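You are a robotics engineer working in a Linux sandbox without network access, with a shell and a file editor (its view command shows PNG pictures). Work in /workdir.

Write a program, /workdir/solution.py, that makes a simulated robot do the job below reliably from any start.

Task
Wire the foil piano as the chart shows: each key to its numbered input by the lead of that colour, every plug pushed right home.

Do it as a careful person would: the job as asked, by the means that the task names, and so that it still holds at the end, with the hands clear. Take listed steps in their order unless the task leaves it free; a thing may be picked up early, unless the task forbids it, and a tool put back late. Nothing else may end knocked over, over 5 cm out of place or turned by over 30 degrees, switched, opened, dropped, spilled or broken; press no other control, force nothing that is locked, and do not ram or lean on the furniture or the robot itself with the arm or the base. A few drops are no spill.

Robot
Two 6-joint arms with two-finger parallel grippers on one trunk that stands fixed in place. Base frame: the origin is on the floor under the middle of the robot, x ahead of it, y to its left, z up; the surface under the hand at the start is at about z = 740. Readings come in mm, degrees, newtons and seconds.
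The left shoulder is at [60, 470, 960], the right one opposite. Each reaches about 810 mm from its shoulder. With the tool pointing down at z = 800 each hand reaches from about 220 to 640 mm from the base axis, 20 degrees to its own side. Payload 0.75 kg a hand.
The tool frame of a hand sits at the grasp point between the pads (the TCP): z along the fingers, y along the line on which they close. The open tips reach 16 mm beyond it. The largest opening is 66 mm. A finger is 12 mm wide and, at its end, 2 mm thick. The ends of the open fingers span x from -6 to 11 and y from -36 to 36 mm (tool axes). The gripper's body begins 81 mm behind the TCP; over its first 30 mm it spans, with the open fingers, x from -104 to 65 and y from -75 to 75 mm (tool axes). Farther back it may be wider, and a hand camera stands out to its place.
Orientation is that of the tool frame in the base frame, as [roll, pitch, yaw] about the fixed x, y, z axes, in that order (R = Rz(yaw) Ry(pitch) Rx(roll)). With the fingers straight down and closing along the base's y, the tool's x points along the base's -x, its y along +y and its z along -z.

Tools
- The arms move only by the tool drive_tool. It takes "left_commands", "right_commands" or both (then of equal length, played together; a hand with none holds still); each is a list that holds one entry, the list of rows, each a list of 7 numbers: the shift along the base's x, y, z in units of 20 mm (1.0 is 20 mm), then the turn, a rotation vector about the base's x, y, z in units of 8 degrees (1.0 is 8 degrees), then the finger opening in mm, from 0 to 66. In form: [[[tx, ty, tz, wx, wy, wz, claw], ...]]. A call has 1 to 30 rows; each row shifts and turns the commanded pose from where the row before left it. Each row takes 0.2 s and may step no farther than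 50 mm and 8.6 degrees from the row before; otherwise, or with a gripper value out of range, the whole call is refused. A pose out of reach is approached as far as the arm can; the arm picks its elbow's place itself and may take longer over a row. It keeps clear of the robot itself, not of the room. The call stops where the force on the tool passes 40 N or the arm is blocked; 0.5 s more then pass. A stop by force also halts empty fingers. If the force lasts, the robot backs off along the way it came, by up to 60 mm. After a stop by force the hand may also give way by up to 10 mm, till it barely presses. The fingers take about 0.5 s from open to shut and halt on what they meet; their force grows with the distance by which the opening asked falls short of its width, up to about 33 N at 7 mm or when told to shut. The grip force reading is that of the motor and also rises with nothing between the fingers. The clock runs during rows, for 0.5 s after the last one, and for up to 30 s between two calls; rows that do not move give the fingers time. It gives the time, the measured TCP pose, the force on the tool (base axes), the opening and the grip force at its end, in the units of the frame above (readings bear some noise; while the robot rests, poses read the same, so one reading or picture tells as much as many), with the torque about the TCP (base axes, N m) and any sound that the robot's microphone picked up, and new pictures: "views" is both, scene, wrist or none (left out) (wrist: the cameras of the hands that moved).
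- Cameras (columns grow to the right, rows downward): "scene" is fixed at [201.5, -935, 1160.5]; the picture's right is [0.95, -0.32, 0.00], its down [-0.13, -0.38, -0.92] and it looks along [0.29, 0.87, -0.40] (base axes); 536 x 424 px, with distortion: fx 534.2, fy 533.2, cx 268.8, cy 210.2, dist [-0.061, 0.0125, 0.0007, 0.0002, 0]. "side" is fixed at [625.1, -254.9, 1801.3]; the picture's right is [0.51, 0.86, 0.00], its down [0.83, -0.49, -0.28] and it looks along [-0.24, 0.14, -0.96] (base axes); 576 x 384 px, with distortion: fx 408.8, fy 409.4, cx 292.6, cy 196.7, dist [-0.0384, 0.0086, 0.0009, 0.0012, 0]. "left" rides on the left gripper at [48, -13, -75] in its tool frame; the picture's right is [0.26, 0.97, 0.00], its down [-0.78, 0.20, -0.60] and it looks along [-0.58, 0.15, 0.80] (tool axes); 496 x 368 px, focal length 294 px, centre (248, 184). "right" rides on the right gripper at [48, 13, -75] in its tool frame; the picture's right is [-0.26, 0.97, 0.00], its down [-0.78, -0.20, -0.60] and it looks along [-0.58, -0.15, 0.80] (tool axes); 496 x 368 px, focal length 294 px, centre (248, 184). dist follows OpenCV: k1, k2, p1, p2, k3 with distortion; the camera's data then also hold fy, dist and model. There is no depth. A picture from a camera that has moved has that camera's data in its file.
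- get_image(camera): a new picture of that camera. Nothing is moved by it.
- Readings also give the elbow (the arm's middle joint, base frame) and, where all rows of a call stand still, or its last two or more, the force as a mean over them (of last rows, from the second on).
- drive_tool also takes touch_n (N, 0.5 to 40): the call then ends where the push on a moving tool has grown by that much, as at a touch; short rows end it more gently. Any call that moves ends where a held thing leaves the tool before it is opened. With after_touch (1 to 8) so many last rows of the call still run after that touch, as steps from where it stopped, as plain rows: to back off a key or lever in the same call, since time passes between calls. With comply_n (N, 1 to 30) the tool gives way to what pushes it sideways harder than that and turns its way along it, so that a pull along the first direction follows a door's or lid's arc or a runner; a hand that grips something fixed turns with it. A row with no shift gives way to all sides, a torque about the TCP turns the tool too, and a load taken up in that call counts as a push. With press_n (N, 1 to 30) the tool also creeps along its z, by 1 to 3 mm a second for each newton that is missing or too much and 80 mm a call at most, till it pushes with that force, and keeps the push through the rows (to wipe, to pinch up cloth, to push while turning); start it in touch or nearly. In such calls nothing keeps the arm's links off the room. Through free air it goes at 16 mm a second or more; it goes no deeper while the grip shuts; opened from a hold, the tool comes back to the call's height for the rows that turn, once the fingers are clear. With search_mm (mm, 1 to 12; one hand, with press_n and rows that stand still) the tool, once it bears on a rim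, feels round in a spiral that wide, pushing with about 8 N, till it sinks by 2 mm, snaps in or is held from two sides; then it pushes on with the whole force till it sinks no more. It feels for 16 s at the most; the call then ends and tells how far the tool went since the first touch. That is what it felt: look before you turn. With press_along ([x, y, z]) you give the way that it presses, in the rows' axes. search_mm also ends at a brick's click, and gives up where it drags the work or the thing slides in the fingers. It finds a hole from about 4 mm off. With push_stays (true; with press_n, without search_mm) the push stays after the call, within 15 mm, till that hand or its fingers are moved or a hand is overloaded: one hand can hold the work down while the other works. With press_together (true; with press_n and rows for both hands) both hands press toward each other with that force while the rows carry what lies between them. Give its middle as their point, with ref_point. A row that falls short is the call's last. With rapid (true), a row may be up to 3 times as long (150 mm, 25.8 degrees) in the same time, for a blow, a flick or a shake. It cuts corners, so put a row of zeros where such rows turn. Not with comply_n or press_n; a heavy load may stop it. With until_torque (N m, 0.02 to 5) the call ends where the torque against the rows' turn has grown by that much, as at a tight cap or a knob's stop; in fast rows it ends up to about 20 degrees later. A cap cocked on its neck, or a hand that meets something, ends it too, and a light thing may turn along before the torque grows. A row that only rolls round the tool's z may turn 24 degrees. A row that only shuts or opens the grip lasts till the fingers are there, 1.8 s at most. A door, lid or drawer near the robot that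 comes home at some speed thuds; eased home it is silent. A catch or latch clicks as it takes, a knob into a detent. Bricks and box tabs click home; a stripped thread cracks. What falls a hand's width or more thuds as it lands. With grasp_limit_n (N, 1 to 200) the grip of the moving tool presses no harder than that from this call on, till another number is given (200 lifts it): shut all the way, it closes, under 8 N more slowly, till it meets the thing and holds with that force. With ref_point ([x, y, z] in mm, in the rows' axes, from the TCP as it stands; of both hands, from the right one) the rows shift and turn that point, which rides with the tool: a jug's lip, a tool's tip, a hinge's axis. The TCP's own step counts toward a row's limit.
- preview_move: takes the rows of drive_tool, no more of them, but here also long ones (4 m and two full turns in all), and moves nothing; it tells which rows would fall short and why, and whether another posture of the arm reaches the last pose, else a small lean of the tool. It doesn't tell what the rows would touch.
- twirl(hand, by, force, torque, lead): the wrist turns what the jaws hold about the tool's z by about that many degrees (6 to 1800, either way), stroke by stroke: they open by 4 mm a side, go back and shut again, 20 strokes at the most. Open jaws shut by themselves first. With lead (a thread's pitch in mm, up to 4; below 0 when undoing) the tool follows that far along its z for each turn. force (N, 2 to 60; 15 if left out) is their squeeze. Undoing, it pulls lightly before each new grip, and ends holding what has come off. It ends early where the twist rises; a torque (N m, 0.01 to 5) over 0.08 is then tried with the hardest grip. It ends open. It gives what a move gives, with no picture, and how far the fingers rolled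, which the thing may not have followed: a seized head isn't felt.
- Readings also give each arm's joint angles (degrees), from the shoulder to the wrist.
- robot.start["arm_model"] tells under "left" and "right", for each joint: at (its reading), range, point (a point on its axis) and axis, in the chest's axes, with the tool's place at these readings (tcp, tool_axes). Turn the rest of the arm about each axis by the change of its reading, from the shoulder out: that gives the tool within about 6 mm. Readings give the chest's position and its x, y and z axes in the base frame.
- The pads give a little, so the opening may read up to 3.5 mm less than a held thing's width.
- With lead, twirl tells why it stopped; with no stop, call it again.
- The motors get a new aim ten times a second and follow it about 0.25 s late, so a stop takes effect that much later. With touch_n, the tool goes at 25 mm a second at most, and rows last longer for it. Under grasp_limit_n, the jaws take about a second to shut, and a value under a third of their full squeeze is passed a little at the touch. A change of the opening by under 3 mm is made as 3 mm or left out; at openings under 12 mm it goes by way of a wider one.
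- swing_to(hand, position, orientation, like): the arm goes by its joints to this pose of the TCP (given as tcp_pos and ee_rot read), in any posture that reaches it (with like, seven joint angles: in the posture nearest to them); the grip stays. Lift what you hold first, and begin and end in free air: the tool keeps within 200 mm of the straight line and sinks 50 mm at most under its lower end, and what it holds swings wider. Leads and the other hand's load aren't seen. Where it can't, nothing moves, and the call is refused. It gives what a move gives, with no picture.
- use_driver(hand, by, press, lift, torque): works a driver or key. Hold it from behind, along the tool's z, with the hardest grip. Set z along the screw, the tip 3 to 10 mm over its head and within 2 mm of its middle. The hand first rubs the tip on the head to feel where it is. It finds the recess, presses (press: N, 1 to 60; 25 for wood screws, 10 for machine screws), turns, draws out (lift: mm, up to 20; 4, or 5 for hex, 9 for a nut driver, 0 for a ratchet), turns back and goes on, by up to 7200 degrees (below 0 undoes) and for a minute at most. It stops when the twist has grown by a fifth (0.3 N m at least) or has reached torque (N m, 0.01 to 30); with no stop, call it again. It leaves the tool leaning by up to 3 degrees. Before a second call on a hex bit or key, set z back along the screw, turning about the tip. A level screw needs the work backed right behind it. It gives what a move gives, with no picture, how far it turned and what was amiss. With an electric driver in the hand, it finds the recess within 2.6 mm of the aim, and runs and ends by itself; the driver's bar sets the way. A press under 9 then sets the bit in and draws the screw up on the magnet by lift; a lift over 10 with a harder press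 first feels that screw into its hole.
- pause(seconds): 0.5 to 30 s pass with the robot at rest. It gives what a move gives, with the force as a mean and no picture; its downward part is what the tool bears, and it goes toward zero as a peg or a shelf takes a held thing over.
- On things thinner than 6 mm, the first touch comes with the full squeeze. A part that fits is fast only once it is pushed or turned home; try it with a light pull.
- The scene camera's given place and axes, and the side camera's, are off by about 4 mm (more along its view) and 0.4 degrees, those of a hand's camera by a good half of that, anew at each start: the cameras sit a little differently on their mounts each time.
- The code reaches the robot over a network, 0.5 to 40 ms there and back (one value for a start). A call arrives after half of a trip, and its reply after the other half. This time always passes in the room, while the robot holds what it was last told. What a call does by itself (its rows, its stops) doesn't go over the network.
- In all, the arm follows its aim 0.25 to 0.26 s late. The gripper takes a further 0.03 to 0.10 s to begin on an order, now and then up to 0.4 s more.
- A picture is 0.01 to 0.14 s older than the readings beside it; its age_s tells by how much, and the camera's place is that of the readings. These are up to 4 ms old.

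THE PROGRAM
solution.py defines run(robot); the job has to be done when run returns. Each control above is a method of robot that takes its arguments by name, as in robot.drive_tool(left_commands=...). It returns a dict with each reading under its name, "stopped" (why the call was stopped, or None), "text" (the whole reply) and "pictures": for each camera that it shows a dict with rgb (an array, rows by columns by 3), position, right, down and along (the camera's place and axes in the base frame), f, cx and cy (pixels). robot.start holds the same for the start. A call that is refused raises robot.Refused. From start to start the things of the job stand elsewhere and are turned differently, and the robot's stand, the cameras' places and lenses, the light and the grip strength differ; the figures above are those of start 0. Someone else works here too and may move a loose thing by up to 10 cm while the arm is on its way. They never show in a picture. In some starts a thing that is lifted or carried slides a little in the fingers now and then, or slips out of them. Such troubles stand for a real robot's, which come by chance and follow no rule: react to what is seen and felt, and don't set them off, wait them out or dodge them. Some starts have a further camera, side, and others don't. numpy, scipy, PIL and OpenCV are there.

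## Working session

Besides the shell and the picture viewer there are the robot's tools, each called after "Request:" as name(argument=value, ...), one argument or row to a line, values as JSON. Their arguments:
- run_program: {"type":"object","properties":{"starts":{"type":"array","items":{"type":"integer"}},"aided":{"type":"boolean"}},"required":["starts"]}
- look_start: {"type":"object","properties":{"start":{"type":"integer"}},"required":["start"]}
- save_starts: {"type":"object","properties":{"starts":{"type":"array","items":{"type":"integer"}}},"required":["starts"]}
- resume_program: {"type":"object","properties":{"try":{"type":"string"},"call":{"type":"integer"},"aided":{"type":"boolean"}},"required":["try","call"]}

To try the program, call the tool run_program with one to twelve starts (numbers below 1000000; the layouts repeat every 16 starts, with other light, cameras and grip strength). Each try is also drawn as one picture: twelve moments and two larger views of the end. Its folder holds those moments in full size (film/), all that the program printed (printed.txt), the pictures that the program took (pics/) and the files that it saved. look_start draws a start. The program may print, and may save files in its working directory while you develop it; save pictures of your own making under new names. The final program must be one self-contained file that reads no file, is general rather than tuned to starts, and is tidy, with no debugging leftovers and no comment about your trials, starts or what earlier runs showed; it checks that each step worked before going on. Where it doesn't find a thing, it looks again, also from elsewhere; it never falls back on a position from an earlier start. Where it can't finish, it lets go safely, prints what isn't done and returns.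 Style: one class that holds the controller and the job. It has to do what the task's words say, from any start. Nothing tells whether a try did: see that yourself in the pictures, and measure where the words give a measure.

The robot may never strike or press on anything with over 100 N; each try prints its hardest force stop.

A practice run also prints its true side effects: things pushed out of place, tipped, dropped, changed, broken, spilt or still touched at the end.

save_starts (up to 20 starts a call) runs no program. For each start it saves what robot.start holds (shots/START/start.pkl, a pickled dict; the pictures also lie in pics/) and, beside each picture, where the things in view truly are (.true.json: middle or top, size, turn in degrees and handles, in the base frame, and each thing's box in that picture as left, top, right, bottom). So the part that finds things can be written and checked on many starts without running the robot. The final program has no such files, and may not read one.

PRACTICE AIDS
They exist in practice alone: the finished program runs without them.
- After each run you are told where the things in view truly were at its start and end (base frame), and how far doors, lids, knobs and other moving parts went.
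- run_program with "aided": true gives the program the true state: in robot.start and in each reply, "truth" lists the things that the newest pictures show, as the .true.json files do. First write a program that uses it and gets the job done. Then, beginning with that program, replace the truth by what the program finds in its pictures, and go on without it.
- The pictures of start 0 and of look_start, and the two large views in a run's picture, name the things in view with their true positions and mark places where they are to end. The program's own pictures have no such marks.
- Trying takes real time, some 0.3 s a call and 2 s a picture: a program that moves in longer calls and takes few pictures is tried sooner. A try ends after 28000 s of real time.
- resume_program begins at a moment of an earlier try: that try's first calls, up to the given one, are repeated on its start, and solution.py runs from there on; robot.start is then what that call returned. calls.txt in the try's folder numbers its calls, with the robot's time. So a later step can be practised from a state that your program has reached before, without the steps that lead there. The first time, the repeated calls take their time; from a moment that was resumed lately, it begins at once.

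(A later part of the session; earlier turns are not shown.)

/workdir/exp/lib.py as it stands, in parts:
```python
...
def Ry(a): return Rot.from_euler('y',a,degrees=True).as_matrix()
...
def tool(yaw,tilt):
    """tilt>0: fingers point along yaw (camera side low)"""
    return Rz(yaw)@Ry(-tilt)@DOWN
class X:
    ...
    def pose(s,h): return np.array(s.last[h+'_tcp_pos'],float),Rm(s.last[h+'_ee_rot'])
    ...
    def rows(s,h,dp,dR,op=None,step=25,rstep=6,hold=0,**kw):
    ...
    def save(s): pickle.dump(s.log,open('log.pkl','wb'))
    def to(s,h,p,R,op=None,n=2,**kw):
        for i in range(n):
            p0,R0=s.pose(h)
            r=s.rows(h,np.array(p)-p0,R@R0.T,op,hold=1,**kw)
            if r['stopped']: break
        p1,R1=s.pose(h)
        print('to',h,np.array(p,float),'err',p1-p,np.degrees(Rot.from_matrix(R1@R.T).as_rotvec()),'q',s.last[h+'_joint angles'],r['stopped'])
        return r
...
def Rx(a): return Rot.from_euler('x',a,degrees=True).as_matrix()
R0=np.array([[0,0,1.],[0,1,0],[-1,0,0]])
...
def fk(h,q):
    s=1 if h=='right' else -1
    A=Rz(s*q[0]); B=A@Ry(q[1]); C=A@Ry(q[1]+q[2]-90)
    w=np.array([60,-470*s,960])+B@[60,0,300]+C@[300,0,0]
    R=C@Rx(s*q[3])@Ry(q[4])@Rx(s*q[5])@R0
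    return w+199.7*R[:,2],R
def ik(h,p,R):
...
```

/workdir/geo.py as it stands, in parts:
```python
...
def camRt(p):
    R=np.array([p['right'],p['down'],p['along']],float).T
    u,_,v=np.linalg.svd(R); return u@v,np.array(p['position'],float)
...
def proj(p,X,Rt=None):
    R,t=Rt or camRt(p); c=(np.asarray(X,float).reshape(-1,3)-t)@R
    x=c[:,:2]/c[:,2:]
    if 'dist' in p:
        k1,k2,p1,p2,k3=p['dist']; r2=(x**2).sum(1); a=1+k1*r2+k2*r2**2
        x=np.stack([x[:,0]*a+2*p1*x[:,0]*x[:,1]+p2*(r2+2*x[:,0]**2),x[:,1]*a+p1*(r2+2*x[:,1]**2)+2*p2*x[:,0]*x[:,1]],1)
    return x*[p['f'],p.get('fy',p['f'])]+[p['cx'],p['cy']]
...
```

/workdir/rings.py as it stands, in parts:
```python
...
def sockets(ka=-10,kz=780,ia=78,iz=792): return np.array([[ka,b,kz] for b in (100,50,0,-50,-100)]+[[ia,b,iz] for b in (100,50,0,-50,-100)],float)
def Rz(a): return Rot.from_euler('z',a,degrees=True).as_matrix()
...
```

```bash
cd /workdir; cat > cal3.py <<'E'
from rings import *
import sys; sys.path.insert(0,'exp')
from lib import ik,Rm,Rx,Ry,R0
np.set_printoptions(precision=2,suppress=True,linewidth=170)
D=[d for d in pickle.load(open('cal.pkl','rb')) if len(d['ob'])>=5]
def chain(h,q):
    s=1 if h=='right' else -1
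    A=Rz(s*q[0]); B=A@Ry(q[1]); C=A@Ry(q[1]+q[2]-90); o=np.array([60,-470*s,960.]); e=o+B@[60,0,300]; w=e+C@[300,0,0]
    Dm=C@Rx(s*q[3]); E=Dm@Ry(q[4]); R=E@Rx(s*q[5])@R0
    ax=np.array([[0,0,s],A[:,1],A[:,1],s*C[:,0],Dm[:,1],s*E[:,0]]); pts=np.array([o,o,e,w,w,w])
    tcp=w+199.7*R[:,2]
    coms=[((o+e)/2+0,0.8,2),((e+w)/2,0.75,3),(w+R@[-8,0,95],0.9,6)]
    tau=np.zeros(6)
    for c,m,n in coms:
        for j in range(n): tau[j]+=ax[j]@np.cross(c-pts[j],[0,0,-9.81*m])/1000
    return ax,pts,tcp,R,tau
for d in D:
    h=d['h']; d['q']=np.delete(d['st'][h+'_joint angles'],2); d['ch']=chain(h,d['q'])
def campose(d,dq,mount):
    ax,pts,tcp,R,tau=d['ch']; Rc,c=camRt(d['pic'])
    c=c+R@mount[:3]; Rc=R@Rot.from_rotvec(np.radians(mount[3:])).as_matrix()@R.T@Rc
    for j in range(5,-1,-1):
        Q=Rot.from_rotvec(np.radians(dq[j])*ax[j]).as_matrix(); c=Q@(c-pts[j])+pts[j]; Rc=Q@Rc
    return Rc,c
models={'off':lambda d,x:x[:6],'off+sag':lambda d,x:x[:6]+x[6:12]*d['ch'][4],
 'off+sag+lash':lambda d,x:x[:6]+x[6:12]*d['ch'][4]+x[12:18]*np.tanh(d['ch'][4]/.05)}
if __name__=='__main__':
  for run in sorted({d['run'] for d in D}):
    for h in ('right','left'):
        DD=[d for d in D if d['run']==run and d['h']==h]; t=DD[0]['t']
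        for name,m in models.items():
            def res(x):
                X=sockets(-13,780.4+x[28])@Rz(t['yaw']+90+x[26]).T+[*(t['centre'][:2]+x[24:26]),x[27]]
                return np.concatenate([(proj(d['pic'],X[list(d['ob'])],campose(d,m(d,x),x[18:24]))-np.array(list(d['ob'].values()))).ravel() for d in DD]+[x/([2]*18+[3]*3+[.3]*3+[.5,.5,.5,.5,1])])
            s=least_squares(res,np.zeros(29)); x=s.x
            print(run[-3:],h,len(DD),name,'rms %.2f'%s.fun[:-29].std(),'\n    off',x[:6],'sag',x[6:12],'lash',x[12:18],'mount',x[18:24],x[24:]) if name!='off' else print(name,s.fun[:-29].std())
E
time python3 cal3.py
```

```text
off 0.16962204008168297
rt1 right 21 off+sag rms 0.16 
    off [ 0.69 -0.03  0.83 -1.04 -0.31  1.39] sag [-0.    0.   -0.18 -0.08 -0.22  0.03] lash [-0.  0. -0.  0. -0. -0.] mount [ 0.48 -0.58  1.62 -0.05 -0.08  0.04] [ 0.31  0.38  0.2   0.03 -0.22]
rt1 right 21 off+sag+lash rms 0.15 
    off [ 0.69 -0.04  0.33 -1.04 -0.31  1.41] sag [ 0.    0.01 -0.12 -0.04 -0.14  0.02] lash [-0.   -0.04  0.33 -0.   -0.02  0.39] mount [ 0.44 -0.58  1.63 -0.05 -0.07  0.04] [ 0.26  0.32  0.18  0.06 -0.21]
off 0.5426470544070613
rt1 left 19 off+sag rms 0.48 
    off [-0.01 -0.94  0.24  1.72 -1.29 -0.76] sag [-0.    0.08  0.08  0.26 -1.25  0.03] lash [-0.  0.  0. -0.  0. -0.] mount [-0.04 -0.65 -3.95 -0.28 -0.04  0.02] [ 1.2  -1.56 -0.55  0.11  0.45]
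rt1 left 19 off+sag+lash rms 0.48 
    off [-0.01 -0.46  0.11  1.71 -1.28 -0.71] sag [ 0.    0.07  0.08  0.26 -1.47 -0.  ] lash [ 0.   -0.46  0.11  0.02  0.07 -0.07] mount [ 0.02 -0.72 -3.91 -0.29 -0.07  0.02] [ 1.14 -1.49 -0.5   0.12  0.46]
off 0.6102531385621857
t30 right 20 off+sag rms 0.64 
    off [-0.63 -0.47  1.14  3.26 -1.34  0.61] sag [ 0.    0.06 -0.22 -0.07 -1.14  0.05] lash [-0.  0. -0. -0.  0. -0.] mount [ 4.06  1.   -6.05  0.01 -0.06  0.01] [ 2.47  3.21  0.04 -0.03  0.37]
t30 right 20 off+sag+lash rms 0.61 
    off [-0.63 -0.35 -0.42  3.26 -1.28  0.78] sag [ 0.    0.08  0.35  0.28 -0.45  0.07] lash [ 0.   -0.35 -0.42 -0.04 -0.2   1.4 ] mount [ 4.03  0.91 -6.25 -0.03 -0.06  0.02] [ 2.05  2.69 -0.15  0.07  0.5 ]
off 0.33465950363340424
t30 left 20 off+sag rms 0.31 
    off [ 0.36 -0.42 -0.1   0.39 -0.21 -0.59] sag [-0.    0.02  0.07  0.25 -0.49  0.  ] lash [ 0.  0.  0. -0.  0.  0.] mount [-1.89  0.55 -1.07  0.03 -0.16  0.02] [ 0.7  -0.89 -0.54  0.05 -0.24]
t30 left 20 off+sag+lash rms 0.31 
    off [ 0.36 -0.2  -0.05  0.39 -0.21 -0.59] sag [ 0.    0.02  0.07  0.27 -0.55 -0.  ] lash [ 0.   -0.2  -0.05 -0.01  0.02 -0.02] mount [-1.9   0.52 -1.1   0.02 -0.16  0.02] [ 0.71 -0.9  -0.54  0.04 -0.24]
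off 0.3026959249183556
rt7 right 19 off+sag rms 0.27 
    off [-0.13  0.59 -0.38  0.33  1.53 -5.03] sag [-0.   -0.02 -0.11  0.01  0.45  0.02] lash [ 0. -0.  0. -0.  0.  0.] mount [ 4.21 -0.08 -6.31 -0.1  -0.25 -0.09] [-0.12 -0.09 -0.28  0.04 -0.6 ]
rt7 right 19 off+sag+lash rms 0.25 
    off [-0.15  0.32  0.26  0.36  1.55 -5.01] sag [-0.   -0.03 -0.36  0.03  0.06  0.01] lash [-0.    0.32  0.26 -0.    0.08  0.12] mount [ 4.22  0.07 -6.11 -0.06 -0.26 -0.1 ] [-0.06 -0.02 -0.31 -0.   -0.56]
off 0.2131583954453911
rt7 left 21 off+sag rms 0.20 
    off [ 1.23 -0.3   0.47 -2.55 -1.26  1.99] sag [-0.    0.01 -0.04  0.26 -0.1   0.03] lash [-0. -0. -0. -0.  0.  0.] mount [ 0.9  -2.05 -4.28  0.01  0.02 -0.04] [ 0.34 -0.36 -0.75  0.06 -0.18]
rt7 left 21 off+sag+lash rms 0.20 
    off [ 1.23 -0.15  0.25 -2.55 -1.25  1.99] sag [-0.    0.01 -0.05  0.26 -0.1   0.02] lash [-0.   -0.15  0.25 -0.   -0.    0.49] mount [ 0.9  -2.03 -4.3   0.01  0.02 -0.04] [ 0.33 -0.35 -0.75  0.06 -0.17]
real	0m7.517s
user	0m11.207s
sys	0m0.072s
```

```bash
cd /workdir; cat > cal4.py <<'E'
from cal3 import *
for run in sorted({d['run'] for d in D}):
    for h in ('right','left'):
        DD=[d for d in D if d['run']==run and d['h']==h]; t=DD[0]['t']
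        for name,pri in (('base',[1e-6]*10),('f',[.03]+[1e-6]*9),('f+k',[.03,.05]+[1e-6]*8),('f+k+c',[.03,.05,5,5]+[1e-6]*6),('f+gain',[.03,1e-6,1e-6,1e-6]+[1]*6)):
            def res(x):
                X=sockets(-13,780.4+x[16])@Rz(t['yaw']+90+x[14]).T+[*(t['centre'][:2]+x[12:14]),x[15]]
                e=x[17:]*pri; out=[]
                for d in DD:
                    p=dict(d['pic']); p['f']*=1+e[0]; p['dist']=[e[1],0,0,0,0]; p['cx']+=e[2]; p['cy']+=e[3]
                    out.append((proj(p,X[list(d['ob'])],campose(d,x[:6]+e[4:]*d['q']/60,x[6:12]))-np.array(list(d['ob'].values()))).ravel()/.2)
                return np.concatenate(out+[x/([2]*6+[3]*3+[.3]*3+[.5,.5,.5,.5,1]+[1]*10)])
            s=least_squares(res,np.zeros(27)); x=s.x; e=x[17:]*pri
            print(run[-3:],h,name,'rms %.2f'%(s.fun[:-27].std()*.2),'mount',x[6:9],'dz %.2f'%x[16],'f%% %.2f k %.3f'%(e[0]*100,e[1]),e[2:4] if 'c' in name else e[4:] if 'gain' in name else '', DD[0]['pic']['f'] if name=='f' else '')
E
time python3 cal4.py
```

```text
rt1 right base rms 0.16 mount [ 0.36 -0.56  2.45] dz -0.25 f% 0.00 k 0.000  
rt1 right f rms 0.16 mount [ 0.43 -0.54  2.33] dz -0.26 f% 0.08 k 0.000  294.5
rt1 right f+k rms 0.15 mount [ 0.54 -0.52  2.09] dz -0.27 f% 0.15 k 0.002  
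rt1 right f+k+c rms 0.14 mount [ 0.39 -0.6   2.45] dz -0.32 f% 0.02 k 0.003 [-0.36 -1.16] 
rt1 right f+gain rms 0.14 mount [ 0.37 -0.52  2.06] dz -0.31 f% 0.12 k 0.000 [-0.04  0.12  0.16  0.02  0.11 -0.  ] 
rt1 left base rms 0.22 mount [-0.34 -0.61 -2.28] dz -0.20 f% 0.00 k -0.000  
rt1 left f rms 0.22 mount [-0.28 -0.63 -2.44] dz -0.20 f% 0.09 k -0.000  294.5
rt1 left f+k rms 0.22 mount [-0.3  -0.62 -2.4 ] dz -0.20 f% 0.09 k -0.001  
rt1 left f+k+c rms 0.21 mount [-0.41 -0.76 -2.22] dz -0.21 f% 0.01 k 0.000 [-0.67 -0.71] 
rt1 left f+gain rms 0.23 mount [ 0.09 -0.53 -2.01] dz -0.20 f% 0.02 k -0.000 [ 0.08 -0.06 -0.13 -0.12 -0.01  0.04] 
t30 right base rms 0.38 mount [ 3.36  0.19 -2.75] dz -0.07 f% 0.00 k -0.000  
t30 right f rms 0.38 mount [ 3.56  0.23 -3.14] dz -0.08 f% 0.22 k -0.000  294.5
t30 right f+k rms 0.38 mount [ 3.53  0.22 -3.07] dz -0.08 f% 0.21 k -0.001  
t30 right f+k+c rms 0.38 mount [ 3.41  0.09 -2.75] dz -0.09 f% 0.07 k 0.001 [-0.82 -0.83] 
t30 right f+gain rms 0.38 mount [ 3.51  0.27 -3.12] dz -0.12 f% 0.27 k -0.000 [-0.02  0.12  0.06 -0.06  0.02 -0.04] 
t30 left base rms 0.25 mount [-2.08  0.75 -0.57] dz -0.48 f% -0.00 k -0.000  
t30 left f rms 0.25 mount [-2.16  0.76 -0.43] dz -0.47 f% -0.09 k -0.000  294.5
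t30 left f+k rms 0.25 mount [-2.18  0.77 -0.39] dz -0.47 f% -0.10 k -0.000  
t30 left f+k+c rms 0.23 mount [-2.47  0.78  0.05] dz -0.55 f% -0.28 k 0.000 [-0.28 -1.73] 
t30 left f+gain rms 0.23 mount [-1.78  0.83  0.1 ] dz -0.49 f% -0.02 k -0.000 [ 0.1  -0.08 -0.14 -0.16 -0.08  0.04] 
rt7 right base rms 0.28 mount [ 4.56  0.29 -7.35] dz -0.53 f% 0.00 k -0.000  
rt7 right f rms 0.28 mount [ 4.68  0.33 -7.56] dz -0.54 f% 0.12 k 0.000  294.5
rt7 right f+k rms 0.28 mount [ 4.71  0.34 -7.63] dz -0.54 f% 0.14 k 0.001  
rt7 right f+k+c rms 0.28 mount [ 4.72  0.31 -7.62] dz -0.55 f% 0.14 k 0.001 [-0.26  0.01] 
rt7 right f+gain rms 0.26 mount [ 4.53  0.43 -8.25] dz -0.64 f% 0.13 k -0.000 [-0.09  0.24  0.3   0.1   0.32  0.02] 
rt7 left base rms 0.19 mount [ 0.52 -2.11 -4.89] dz -0.28 f% 0.00 k -0.000  
rt7 left f rms 0.19 mount [ 0.54 -2.12 -4.94] dz -0.28 f% 0.03 k -0.000  294.5
rt7 left f+k rms 0.19 mount [ 0.51 -2.11 -4.88] dz -0.28 f% 0.01 k -0.001  
rt7 left f+k+c rms 0.18 mount [ 0.46 -2.13 -4.77] dz -0.31 f% -0.02 k 0.001 [-0.4 -0.7] 
rt7 left f+gain rms 0.18 mount [ 0.73 -2.14 -4.4 ] dz -0.28 f% 0.07 k -0.000 [ 0.04  0.06  0.02 -0.12 -0.01  0.01] 
real	0m15.725s
user	0m15.682s
sys	0m0.093s
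```

```bash
cd /workdir; cat > exp/e8.py <<'E'
def run(robot):
    x=X(robot); out=[]
    for h,P in (('right',[([450,-250,900],tool(35,28)),([520,-120,880],tool(35,28)),([330,-250,880],tool(170,35))]),('left',[([380,300,860],tool(0,0))])):
        pc,Rc=x.pose(h)
        def cmd(p,R,hold=0):
            nonlocal pc,Rc
            x.rows(h,p-pc,R@Rc.T,hold=hold); pc,Rc=np.array(p,float),R
        for p,R in P:
            cmd(np.array(p,float),R,1); q0=ik(h,pc,Rc); rec=[]
            for a in [1,2,3,4,5,4,3,2,1,0,-1,-2,-3,-4,-5,-4,-3,-2,-1,0,1,2,3,-3,3,-3]:
                q=q0+a*np.array([.2,.3,.3,.4,.4,.4]); cmd(*fk(h,q))
                rec.append(np.r_[q-q0,ik(h,*x.pose(h))-q0])
            x.rows(h,[0,0,0],np.eye(3),hold=10); rec.append(np.r_[q-q0,ik(h,*x.pose(h))-q0])
            out.append((h,q0,np.array(rec)))
        if h=='right': x.to(h,[250,-400,1020],tool(10,0),n=1)
    x.log=out; x.save()
E
cat exp/lib.py exp/e8.py > solution.py
```

```text
(no output)
```

Request:
run_program(
  starts=[1,39],
)

```text
start 1: the program ran to its end; ended at 107 s after 113 calls; force stops 0; side effects: none; picture: runs/009_start1/film.png
truly, at the start (base frame, mm): red patch lead middle [569.0, 294.0, 744.0]; red plug middle [462.0, 306.0, 749.0], turned 95.0 degrees; red plug middle [461.0, 263.0, 746.0], turned 100.0 degrees; yellow patch lead middle [407.0, 287.0, 743.0]; yellow plug middle [301.0, 256.0, 746.0], turned 117.0 degrees; yellow plug middle [319.0, 220.0, 746.0], turned 117.0 degrees; green patch lead middle [555.0, 400.0, 743.0]; green plug middle [454.0, 415.0, 746.0], turned 89.0 degrees; green plug middle [440.0, 379.0, 746.0], turned 98.0 degrees; blue patch lead middle [555.0, -300.0, 743.0]; blue plug middle [450.0, -270.0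, 746.0], turned 84.0 degrees; blue plug middle [446.0, -309.0, 746.0], turned 84.0 degrees; purple patch lead middle [527.0, -228.0, 743.0]; purple plug middle [426.0, -185.0, 746.0], turned 77.0 degrees; purple plug middle [417.0, -224.0, 746.0], turned 77.0 degrees; foil piano middle [403.0, -1.0, 766.0], turned -94.0 degrees
truly, at the end (base frame, mm): red patch lead middle [569.0, 294.0, 744.0]; red plug middle [462.0, 306.0, 749.0], turned 95.0 degrees; red plug middle [461.0, 263.0, 746.0], turned 100.0 degrees; yellow patch lead middle [407.0, 287.0, 743.0]; yellow plug middle [301.0, 256.0, 746.0], turned 117.0 degrees; yellow plug middle [319.0, 220.0, 746.0], turned 117.0 degrees; green patch lead middle [555.0, 400.0, 743.0]; green plug middle [454.0, 415.0, 746.0], turned 89.0 degrees; green plug middle [440.0, 379.0, 746.0], turned 98.0 degrees; blue patch lead middle [555.0, -300.0, 743.0]; blue plug middle [450.0, -270.0, 746.0], turned 84.0 degrees; blue plug middle [446.0, -309.0, 746.0], turned 84.0 degrees; purple patch lead middle [527.0, -228.0, 743.0]; purple plug middle [426.0, -185.0, 746.0], turned 77.0 degrees; purple plug middle [417.0, -224.0, 746.0], turned 77.0 degrees; foil piano middle [403.0, -1.0, 766.0], turned -94.0 degrees
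to right [ 250. -400. 1020.] err [ 2.9 -1.5  4.9] [-2.   2.8  0.8] q [20.5, -26.8, 0.0, 122.6, -1.0, 87.5, 9.7] None

start 39: the program ran to its end; ended at 107 s after 113 calls; force stops 0; side effects: none; picture: runs/009_start39/film.png
truly, at the start (base frame, mm): red patch lead middle [520.0, 241.0, 743.0]; red plug middle [412.0, 266.0, 746.0], turned 88.0 degrees; red plug middle [411.0, 226.0, 746.0], turned 88.0 degrees; yellow patch lead middle [441.0, 161.0, 743.0]; yellow plug middle [331.0, 162.0, 746.0], turned 100.0 degrees; yellow plug middle [338.0, 123.0, 746.0], turned 100.0 degrees; green patch lead middle [467.0, 396.0, 743.0]; green plug middle [359.0, 381.0, 746.0], turned 108.0 degrees; green plug middle [371.0, 343.0, 746.0], turned 108.0 degrees; blue patch lead middle [515.0, -485.0, 743.0]; blue plug middle [440.0, -405.0, 746.0], turned 54.0 degrees; blue plug middle [416.0, -437.0, 746.0], turned 54.0 degrees; purple patch lead middle [449.0, -281.0, 743.0]; purple plug middle [339.0, -278.0, 746.0], turned 99.0 degrees; purple plug middle [346.0, -318.0, 746.0], turned 99.0 degrees; foil piano middle [421.0, -53.0, 766.0], turned -86.0 degrees
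truly, at the end (base frame, mm): red patch lead middle [520.0, 241.0, 743.0]; red plug middle [412.0, 266.0, 746.0], turned 88.0 degrees; red plug middle [411.0, 226.0, 746.0], turned 88.0 degrees; yellow patch lead middle [441.0, 161.0, 743.0]; yellow plug middle [331.0, 162.0, 746.0], turned 100.0 degrees; yellow plug middle [338.0, 123.0, 746.0], turned 100.0 degrees; green patch lead middle [467.0, 396.0, 743.0]; green plug middle [359.0, 381.0, 746.0], turned 108.0 degrees; green plug middle [371.0, 343.0, 746.0], turned 108.0 degrees; blue patch lead middle [515.0, -485.0, 743.0]; blue plug middle [440.0, -405.0, 746.0], turned 54.0 degrees; blue plug middle [416.0, -437.0, 746.0], turned 54.0 degrees; purple patch lead middle [449.0, -281.0, 743.0]; purple plug middle [339.0, -278.0, 746.0], turned 99.0 degrees; purple plug middle [346.0, -318.0, 746.0], turned 99.0 degrees; foil piano middle [421.0, -53.0, 766.0], turned -86.0 degrees
to right [ 250. -400. 1020.] err [ 4.7 -1.1  3.2] [-2.1  3.2  1.1] q [20.3, -26.2, 0.0, 122.5, -0.9, 87.4, 9.1] None
```

```bash
cd /workdir; python3 - <<'E'
import pickle,glob,numpy as np,cv2
np.set_printoptions(precision=2,suppress=True,linewidth=170)
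W=200; M=np.full((W*4,W*6,3),255,np.uint8)
for d,col in zip(sorted(glob.glob('runs/009*')),((255,0,0),(0,0,255))):
    for r,(h,q0,rec) in enumerate(pickle.load(open(d+'/log.pkl','rb'))):
        e=rec[:,:6]-rec[:,6:]
        up=e[[3,4,22]].mean(0); dn=e[[13,14]].mean(0)
        print(d[-2:],h,'half band',(up-dn)/2,'centre',(up+dn)/2,'big',(e[24]-e[25])/2,'creep',rec[-1,6:]-rec[-2,6:])
        for j in range(6):
            P=np.c_[rec[:,j],-rec[:,6+j]]*40+[W*j+W/2,W*r+W/2]
            cv2.polylines(M,[P[:23].astype(np.int32)],False,col,1,cv2.LINE_AA)
            for p in P[23:]: cv2.circle(M,tuple(p.astype(int)),2,col,-1)
cv2.imwrite('v/a.png',M)
E
```

```text
t1 right half band [ 0.2   0.8   0.2   0.44  0.21 -0.22] centre [ 0.56  0.19  0.   -2.86 -1.28  2.96] big [0.23 0.67 0.33 0.35 0.34 0.09] creep [ 0.   -0.12 -0.04 -0.16 -0.38 -0.02]
t1 right half band [ 0.22  0.98 -0.01  0.33  0.41  0.03] centre [ 0.4  -0.27 -0.34 -2.15 -0.55  2.12] big [0.17 0.78 0.48 0.13 0.19 0.43] creep [ 0.01 -0.02 -0.16 -0.1  -0.01  0.  ]
t1 right half band [0.28 0.85 0.11 0.11 0.2  0.43] centre [-0.37 -0.97  1.77  0.58 -3.16 -1.1 ] big [0.3  0.83 0.18 0.04 0.32 0.52] creep [-0.05 -0.19 -0.15 -0.13 -0.31  0.01]
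t1 left half band [0.26 0.77 0.31 0.24 0.22 0.1 ] centre [ 0.16  0.59 -0.96 -0.35  0.36  0.43] big [0.2  0.64 0.52 0.35 0.12 0.06] creep [-0.02 -0.09 -0.14 -0.1  -0.17 -0.06]
39 right half band [0.32 0.69 0.44 0.46 0.17 0.02] centre [ 0.79  0.21 -0.2  -3.21 -1.05  3.59] big [0.25 0.79 0.12 0.21 0.41 0.24] creep [-0.01 -0.12 -0.09  0.19 -0.18 -0.15]
39 right half band [0.3  0.84 0.45 0.36 0.05 0.05] centre [ 0.45 -0.34 -0.36 -2.09 -0.25  2.  ] big [0.22 0.92 0.24 0.38 0.35 0.06] creep [-0.03 -0.06 -0.19 -0.06  0.04 -0.06]
39 right half band [0.3  0.68 0.39 0.01 0.18 0.37] centre [-0.31 -0.94  1.75  0.62 -3.1  -1.  ] big [0.21 0.76 0.39 0.21 0.37 0.48] creep [ 0.03 -0.21 -0.15 -0.16 -0.38 -0.08]
39 left half band [ 0.12  0.67  0.4   0.39  0.05 -0.26] centre [ 0.3   0.72 -0.89 -0.83  0.28  0.75] big [ 0.22  0.76  0.22  0.27  0.38 -0.03] creep [ 0.01 -0.1  -0.04 -0.11 -0.27 -0.03]
```

View /workdir/v/a.png

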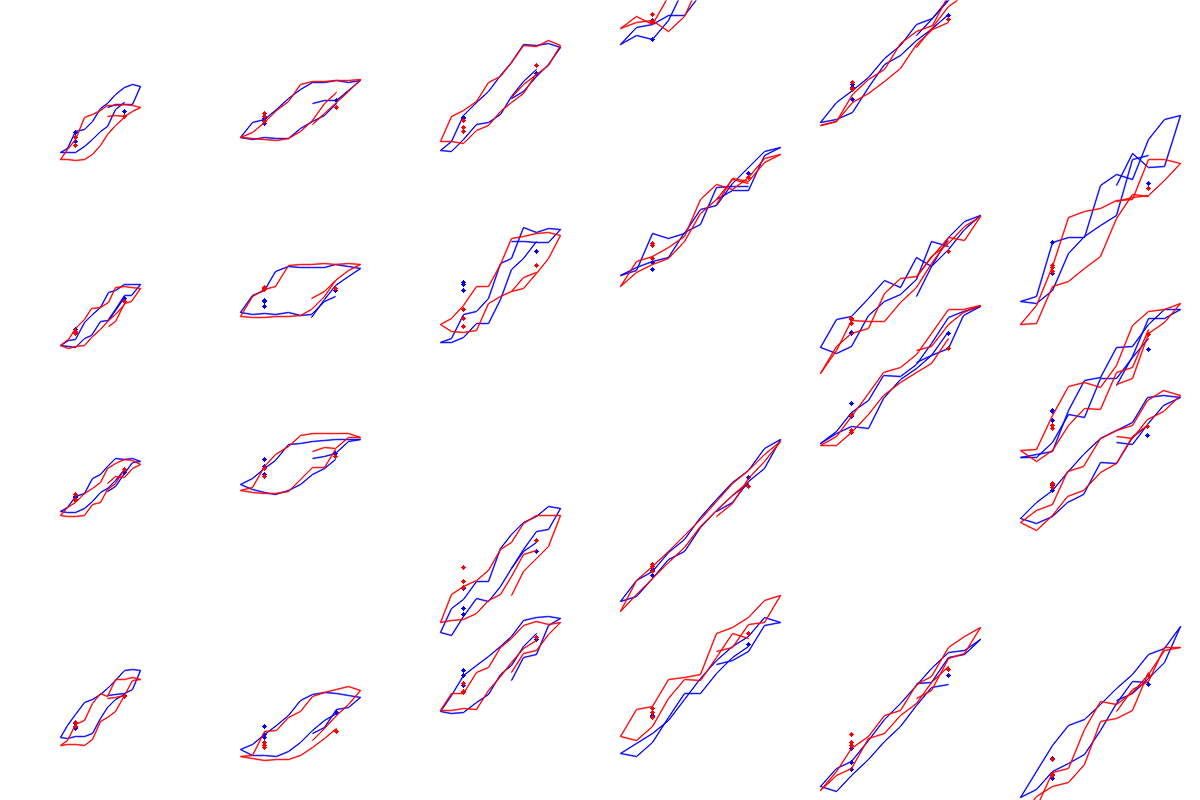

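```bash
cd /workdir && ls -la . exp runs | head -100 && cat exp/lib.py
```

```text
.:
total 612
drwxr-xr-x  8 agent agent   4096 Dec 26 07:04 .
drwxr-xr-x 22 root  root    4096 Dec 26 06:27 ..
-rw-r--r--  1 agent agent 551862 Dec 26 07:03 cal.pkl
-rw-r--r--  1 agent agent    463 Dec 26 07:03 cal1.py
-rw-r--r--  1 agent agent    702 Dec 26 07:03 cal2.py
-rw-r--r--  1 agent agent   2114 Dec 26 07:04 cal3.py
-rw-r--r--  1 agent agent   1165 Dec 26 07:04 cal4.py
drwxr-xr-x  2 agent agent   4096 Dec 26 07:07 exp
-rw-r--r--  1 agent agent   1458 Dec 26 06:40 geo.py
-rw-r--r--  1 agent agent    592 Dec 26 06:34 mont.py
drwxr-xr-x  2 agent agent   4096 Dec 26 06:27 pics
-rw-r--r--  1 agent agent   2677 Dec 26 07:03 rings.py
drwxr-xr-x 13 agent agent   4096 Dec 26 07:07 runs
-rw-r--r--  1 agent agent    452 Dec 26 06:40 sheet.py
drwxr-xr-x 18 agent agent   4096 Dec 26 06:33 shots
-rw-r--r--  1 agent agent   4653 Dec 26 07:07 solution.py
drwxr-xr-x  3 agent agent   4096 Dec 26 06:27 start0
drwxr-xr-x  2 agent agent   4096 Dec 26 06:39 v

exp:
total 44
drwxr-xr-x 2 agent agent 4096 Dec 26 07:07 .
drwxr-xr-x 8 agent agent 4096 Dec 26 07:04 ..
-rw-r--r-- 1 agent agent 1365 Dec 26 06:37 e1.py
-rw-r--r-- 1 agent agent  915 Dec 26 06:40 e2.py
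-rw-r--r-- 1 agent agent 1171 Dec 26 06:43 e3.py
-rw-r--r-- 1 agent agent 1389 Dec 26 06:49 e4.py
-rw-r--r-- 1 agent agent  913 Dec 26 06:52 e5.py
-rw-r--r-- 1 agent agent 1435 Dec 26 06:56 e6.py
-rw-r--r-- 1 agent agent 1117 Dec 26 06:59 e7.py
-rw-r--r-- 1 agent agent  869 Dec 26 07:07 e8.py
-rw-r--r-- 1 agent agent 3784 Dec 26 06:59 lib.py

runs:
total 52
drwxr-xr-x 13 agent agent 4096 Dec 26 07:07 .
drwxr-xr-x  8 agent agent 4096 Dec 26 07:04 ..
drwxr-xr-x  4 agent agent 4096 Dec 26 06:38 002_start0
drwxr-xr-x  4 agent agent 4096 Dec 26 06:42 003_start0
drwxr-xr-x  4 agent agent 4096 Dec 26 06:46 004_start0
drwxr-xr-x  4 agent agent 4096 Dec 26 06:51 005_start0
drwxr-xr-x  4 agent agent 4096 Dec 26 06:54 006_start0
drwxr-xr-x  4 agent agent 4096 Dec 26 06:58 007_start0
drwxr-xr-x  4 agent agent 4096 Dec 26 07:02 008_start1
drwxr-xr-x  4 agent agent 4096 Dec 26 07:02 008_start30
drwxr-xr-x  4 agent agent 4096 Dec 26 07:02 008_start7
drwxr-xr-x  4 agent agent 4096 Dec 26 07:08 009_start1
drwxr-xr-x  4 agent agent 4096 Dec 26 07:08 009_start39
import numpy as np, pickle, cv2, time
from scipy.spatial.transform import Rotation as Rot
np.set_printoptions(precision=1,suppress=True,linewidth=160)
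def Rm(rpy): return Rot.from_euler('xyz',rpy,degrees=True).as_matrix()
def rpy(R): return Rot.from_matrix(R).as_euler('xyz',degrees=True)
def Rz(a): return Rot.from_euler('z',a,degrees=True).as_matrix()
def Ry(a): return Rot.from_euler('y',a,degrees=True).as_matrix()
DOWN=np.diag([-1.,1,-1])
def tool(yaw,tilt):
    """tilt>0: fingers point along yaw (camera side low)"""
    return Rz(yaw)@Ry(-tilt)@DOWN
class X:
    def __init__(s,robot):
        s.r=robot; s.last=robot.start; s.log=[]
        s.cmd={h:[np.array(s.last[h+'_tcp_pos'],float),Rm(s.last[h+'_ee_rot'])] for h in ('left','right')}
        s.op={h:s.last[h+'_opening'] for h in ('left','right')}
    def pose(s,h): return np.array(s.last[h+'_tcp_pos'],float),Rm(s.last[h+'_ee_rot'])
    def upd(s,r):
        l=dict(s.last); l.update(r); s.last=l
    def show(s,h,tag=''):
        l=s.last
        print(tag,'t',l['clock'],h,l[h+'_tcp_pos'],l[h+'_ee_rot'],'F',l[h+'_wrist_force'],'op',l[h+'_opening'],l[h+'_grasp_force'],'q',l[h+'_joint angles'],'stop',l['stopped'])
    def rows(s,h,dp,dR,op=None,step=25,rstep=6,hold=0,**kw):
        w=np.degrees(Rot.from_matrix(dR).as_rotvec()); dp=np.array(dp,float)
        n=int(max(1,np.ceil(np.linalg.norm(dp)/step),np.ceil(np.linalg.norm(w)/rstep)))
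        if op is not None: s.op[h]=op
        rows=[list(dp/n/20)+list(w/n/8)+[s.op[h]] for i in range(n)]+[[0]*6+[s.op[h]]]*hold
        rows=[[float(a) for a in r] for r in rows]
        while rows:
            r=s.r.drive_tool(**{h+'_commands':[rows[:30]]},**kw); rows=rows[30:]
            s.upd(r)
            if r['stopped']: break
        return r
    def go(s,h,p,R,op=None,**kw):
        p0,R0=s.pose(h)
        r=s.rows(h,np.array(p)-p0,R@R0.T,op,**kw)
        p1,R1=s.pose(h)
        s.show(h,'go'); print('     err',p1-p,np.degrees(Rot.from_matrix(R1@R.T).as_rotvec()))
        return r
    def pic(s,cam,tag=''):
        r=s.r.get_image(camera=cam); s.upd(r)
        s.log.append(dict(tag=tag,cam=cam,pic=r['pictures'][cam],state={k:v for k,v in s.last.items() if k!='pictures'}))
        return r
    def save(s): pickle.dump(s.log,open('log.pkl','wb'))
    def to(s,h,p,R,op=None,n=2,**kw):
        for i in range(n):
            p0,R0=s.pose(h)
            r=s.rows(h,np.array(p)-p0,R@R0.T,op,hold=1,**kw)
            if r['stopped']: break
        p1,R1=s.pose(h)
        print('to',h,np.array(p,float),'err',p1-p,np.degrees(Rot.from_matrix(R1@R.T).as_rotvec()),'q',s.last[h+'_joint angles'],r['stopped'])
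        return r
    def plugs(s,col):
        for t in s.last.get('truth',[]):
            if t['name']==col+' plug': print('   ',t['name'],t['centre'],t.get('yaw'),t.get('tilt'),t.get('foot_top_z'))
def Rx(a): return Rot.from_euler('x',a,degrees=True).as_matrix()
R0=np.array([[0,0,1.],[0,1,0],[-1,0,0]])
LO=np.array([-175,-104,2,-175,-105,-175.]); HI=np.array([175,70,178,175,126,175.])
def fk(h,q):
    s=1 if h=='right' else -1
    A=Rz(s*q[0]); B=A@Ry(q[1]); C=A@Ry(q[1]+q[2]-90)
    w=np.array([60,-470*s,960])+B@[60,0,300]+C@[300,0,0]
    R=C@Rx(s*q[3])@Ry(q[4])@Rx(s*q[5])@R0
    return w+199.7*R[:,2],R
def ik(h,p,R):
    s=1 if h=='right' else -1
    w=p-199.7*R[:,2]-[60,-470*s,960]; d=np.linalg.norm(w); L=np.hypot(60,300)
    if d>L+299: return None
    az=np.degrees(np.arctan2(w[1],w[0])); el=np.degrees(np.arcsin(w[2]/d))
    a=np.degrees(np.arccos((L*L+d*d-300**2)/(2*L*d))); b=np.degrees(np.arccos((300**2+d*d-L*L)/(600*d)))
    q2=90-el-a-np.degrees(np.arctan2(60,300)); q4=90-q2-(el-b)
    M=(Rz(az)@Ry(q2+q4-90)).T@R@R0.T
    e=Rot.from_matrix(M).as_euler('XYX',degrees=True)
    return np.array([s*az,q2,q4,s*e[0],e[1],s*e[2]])
```

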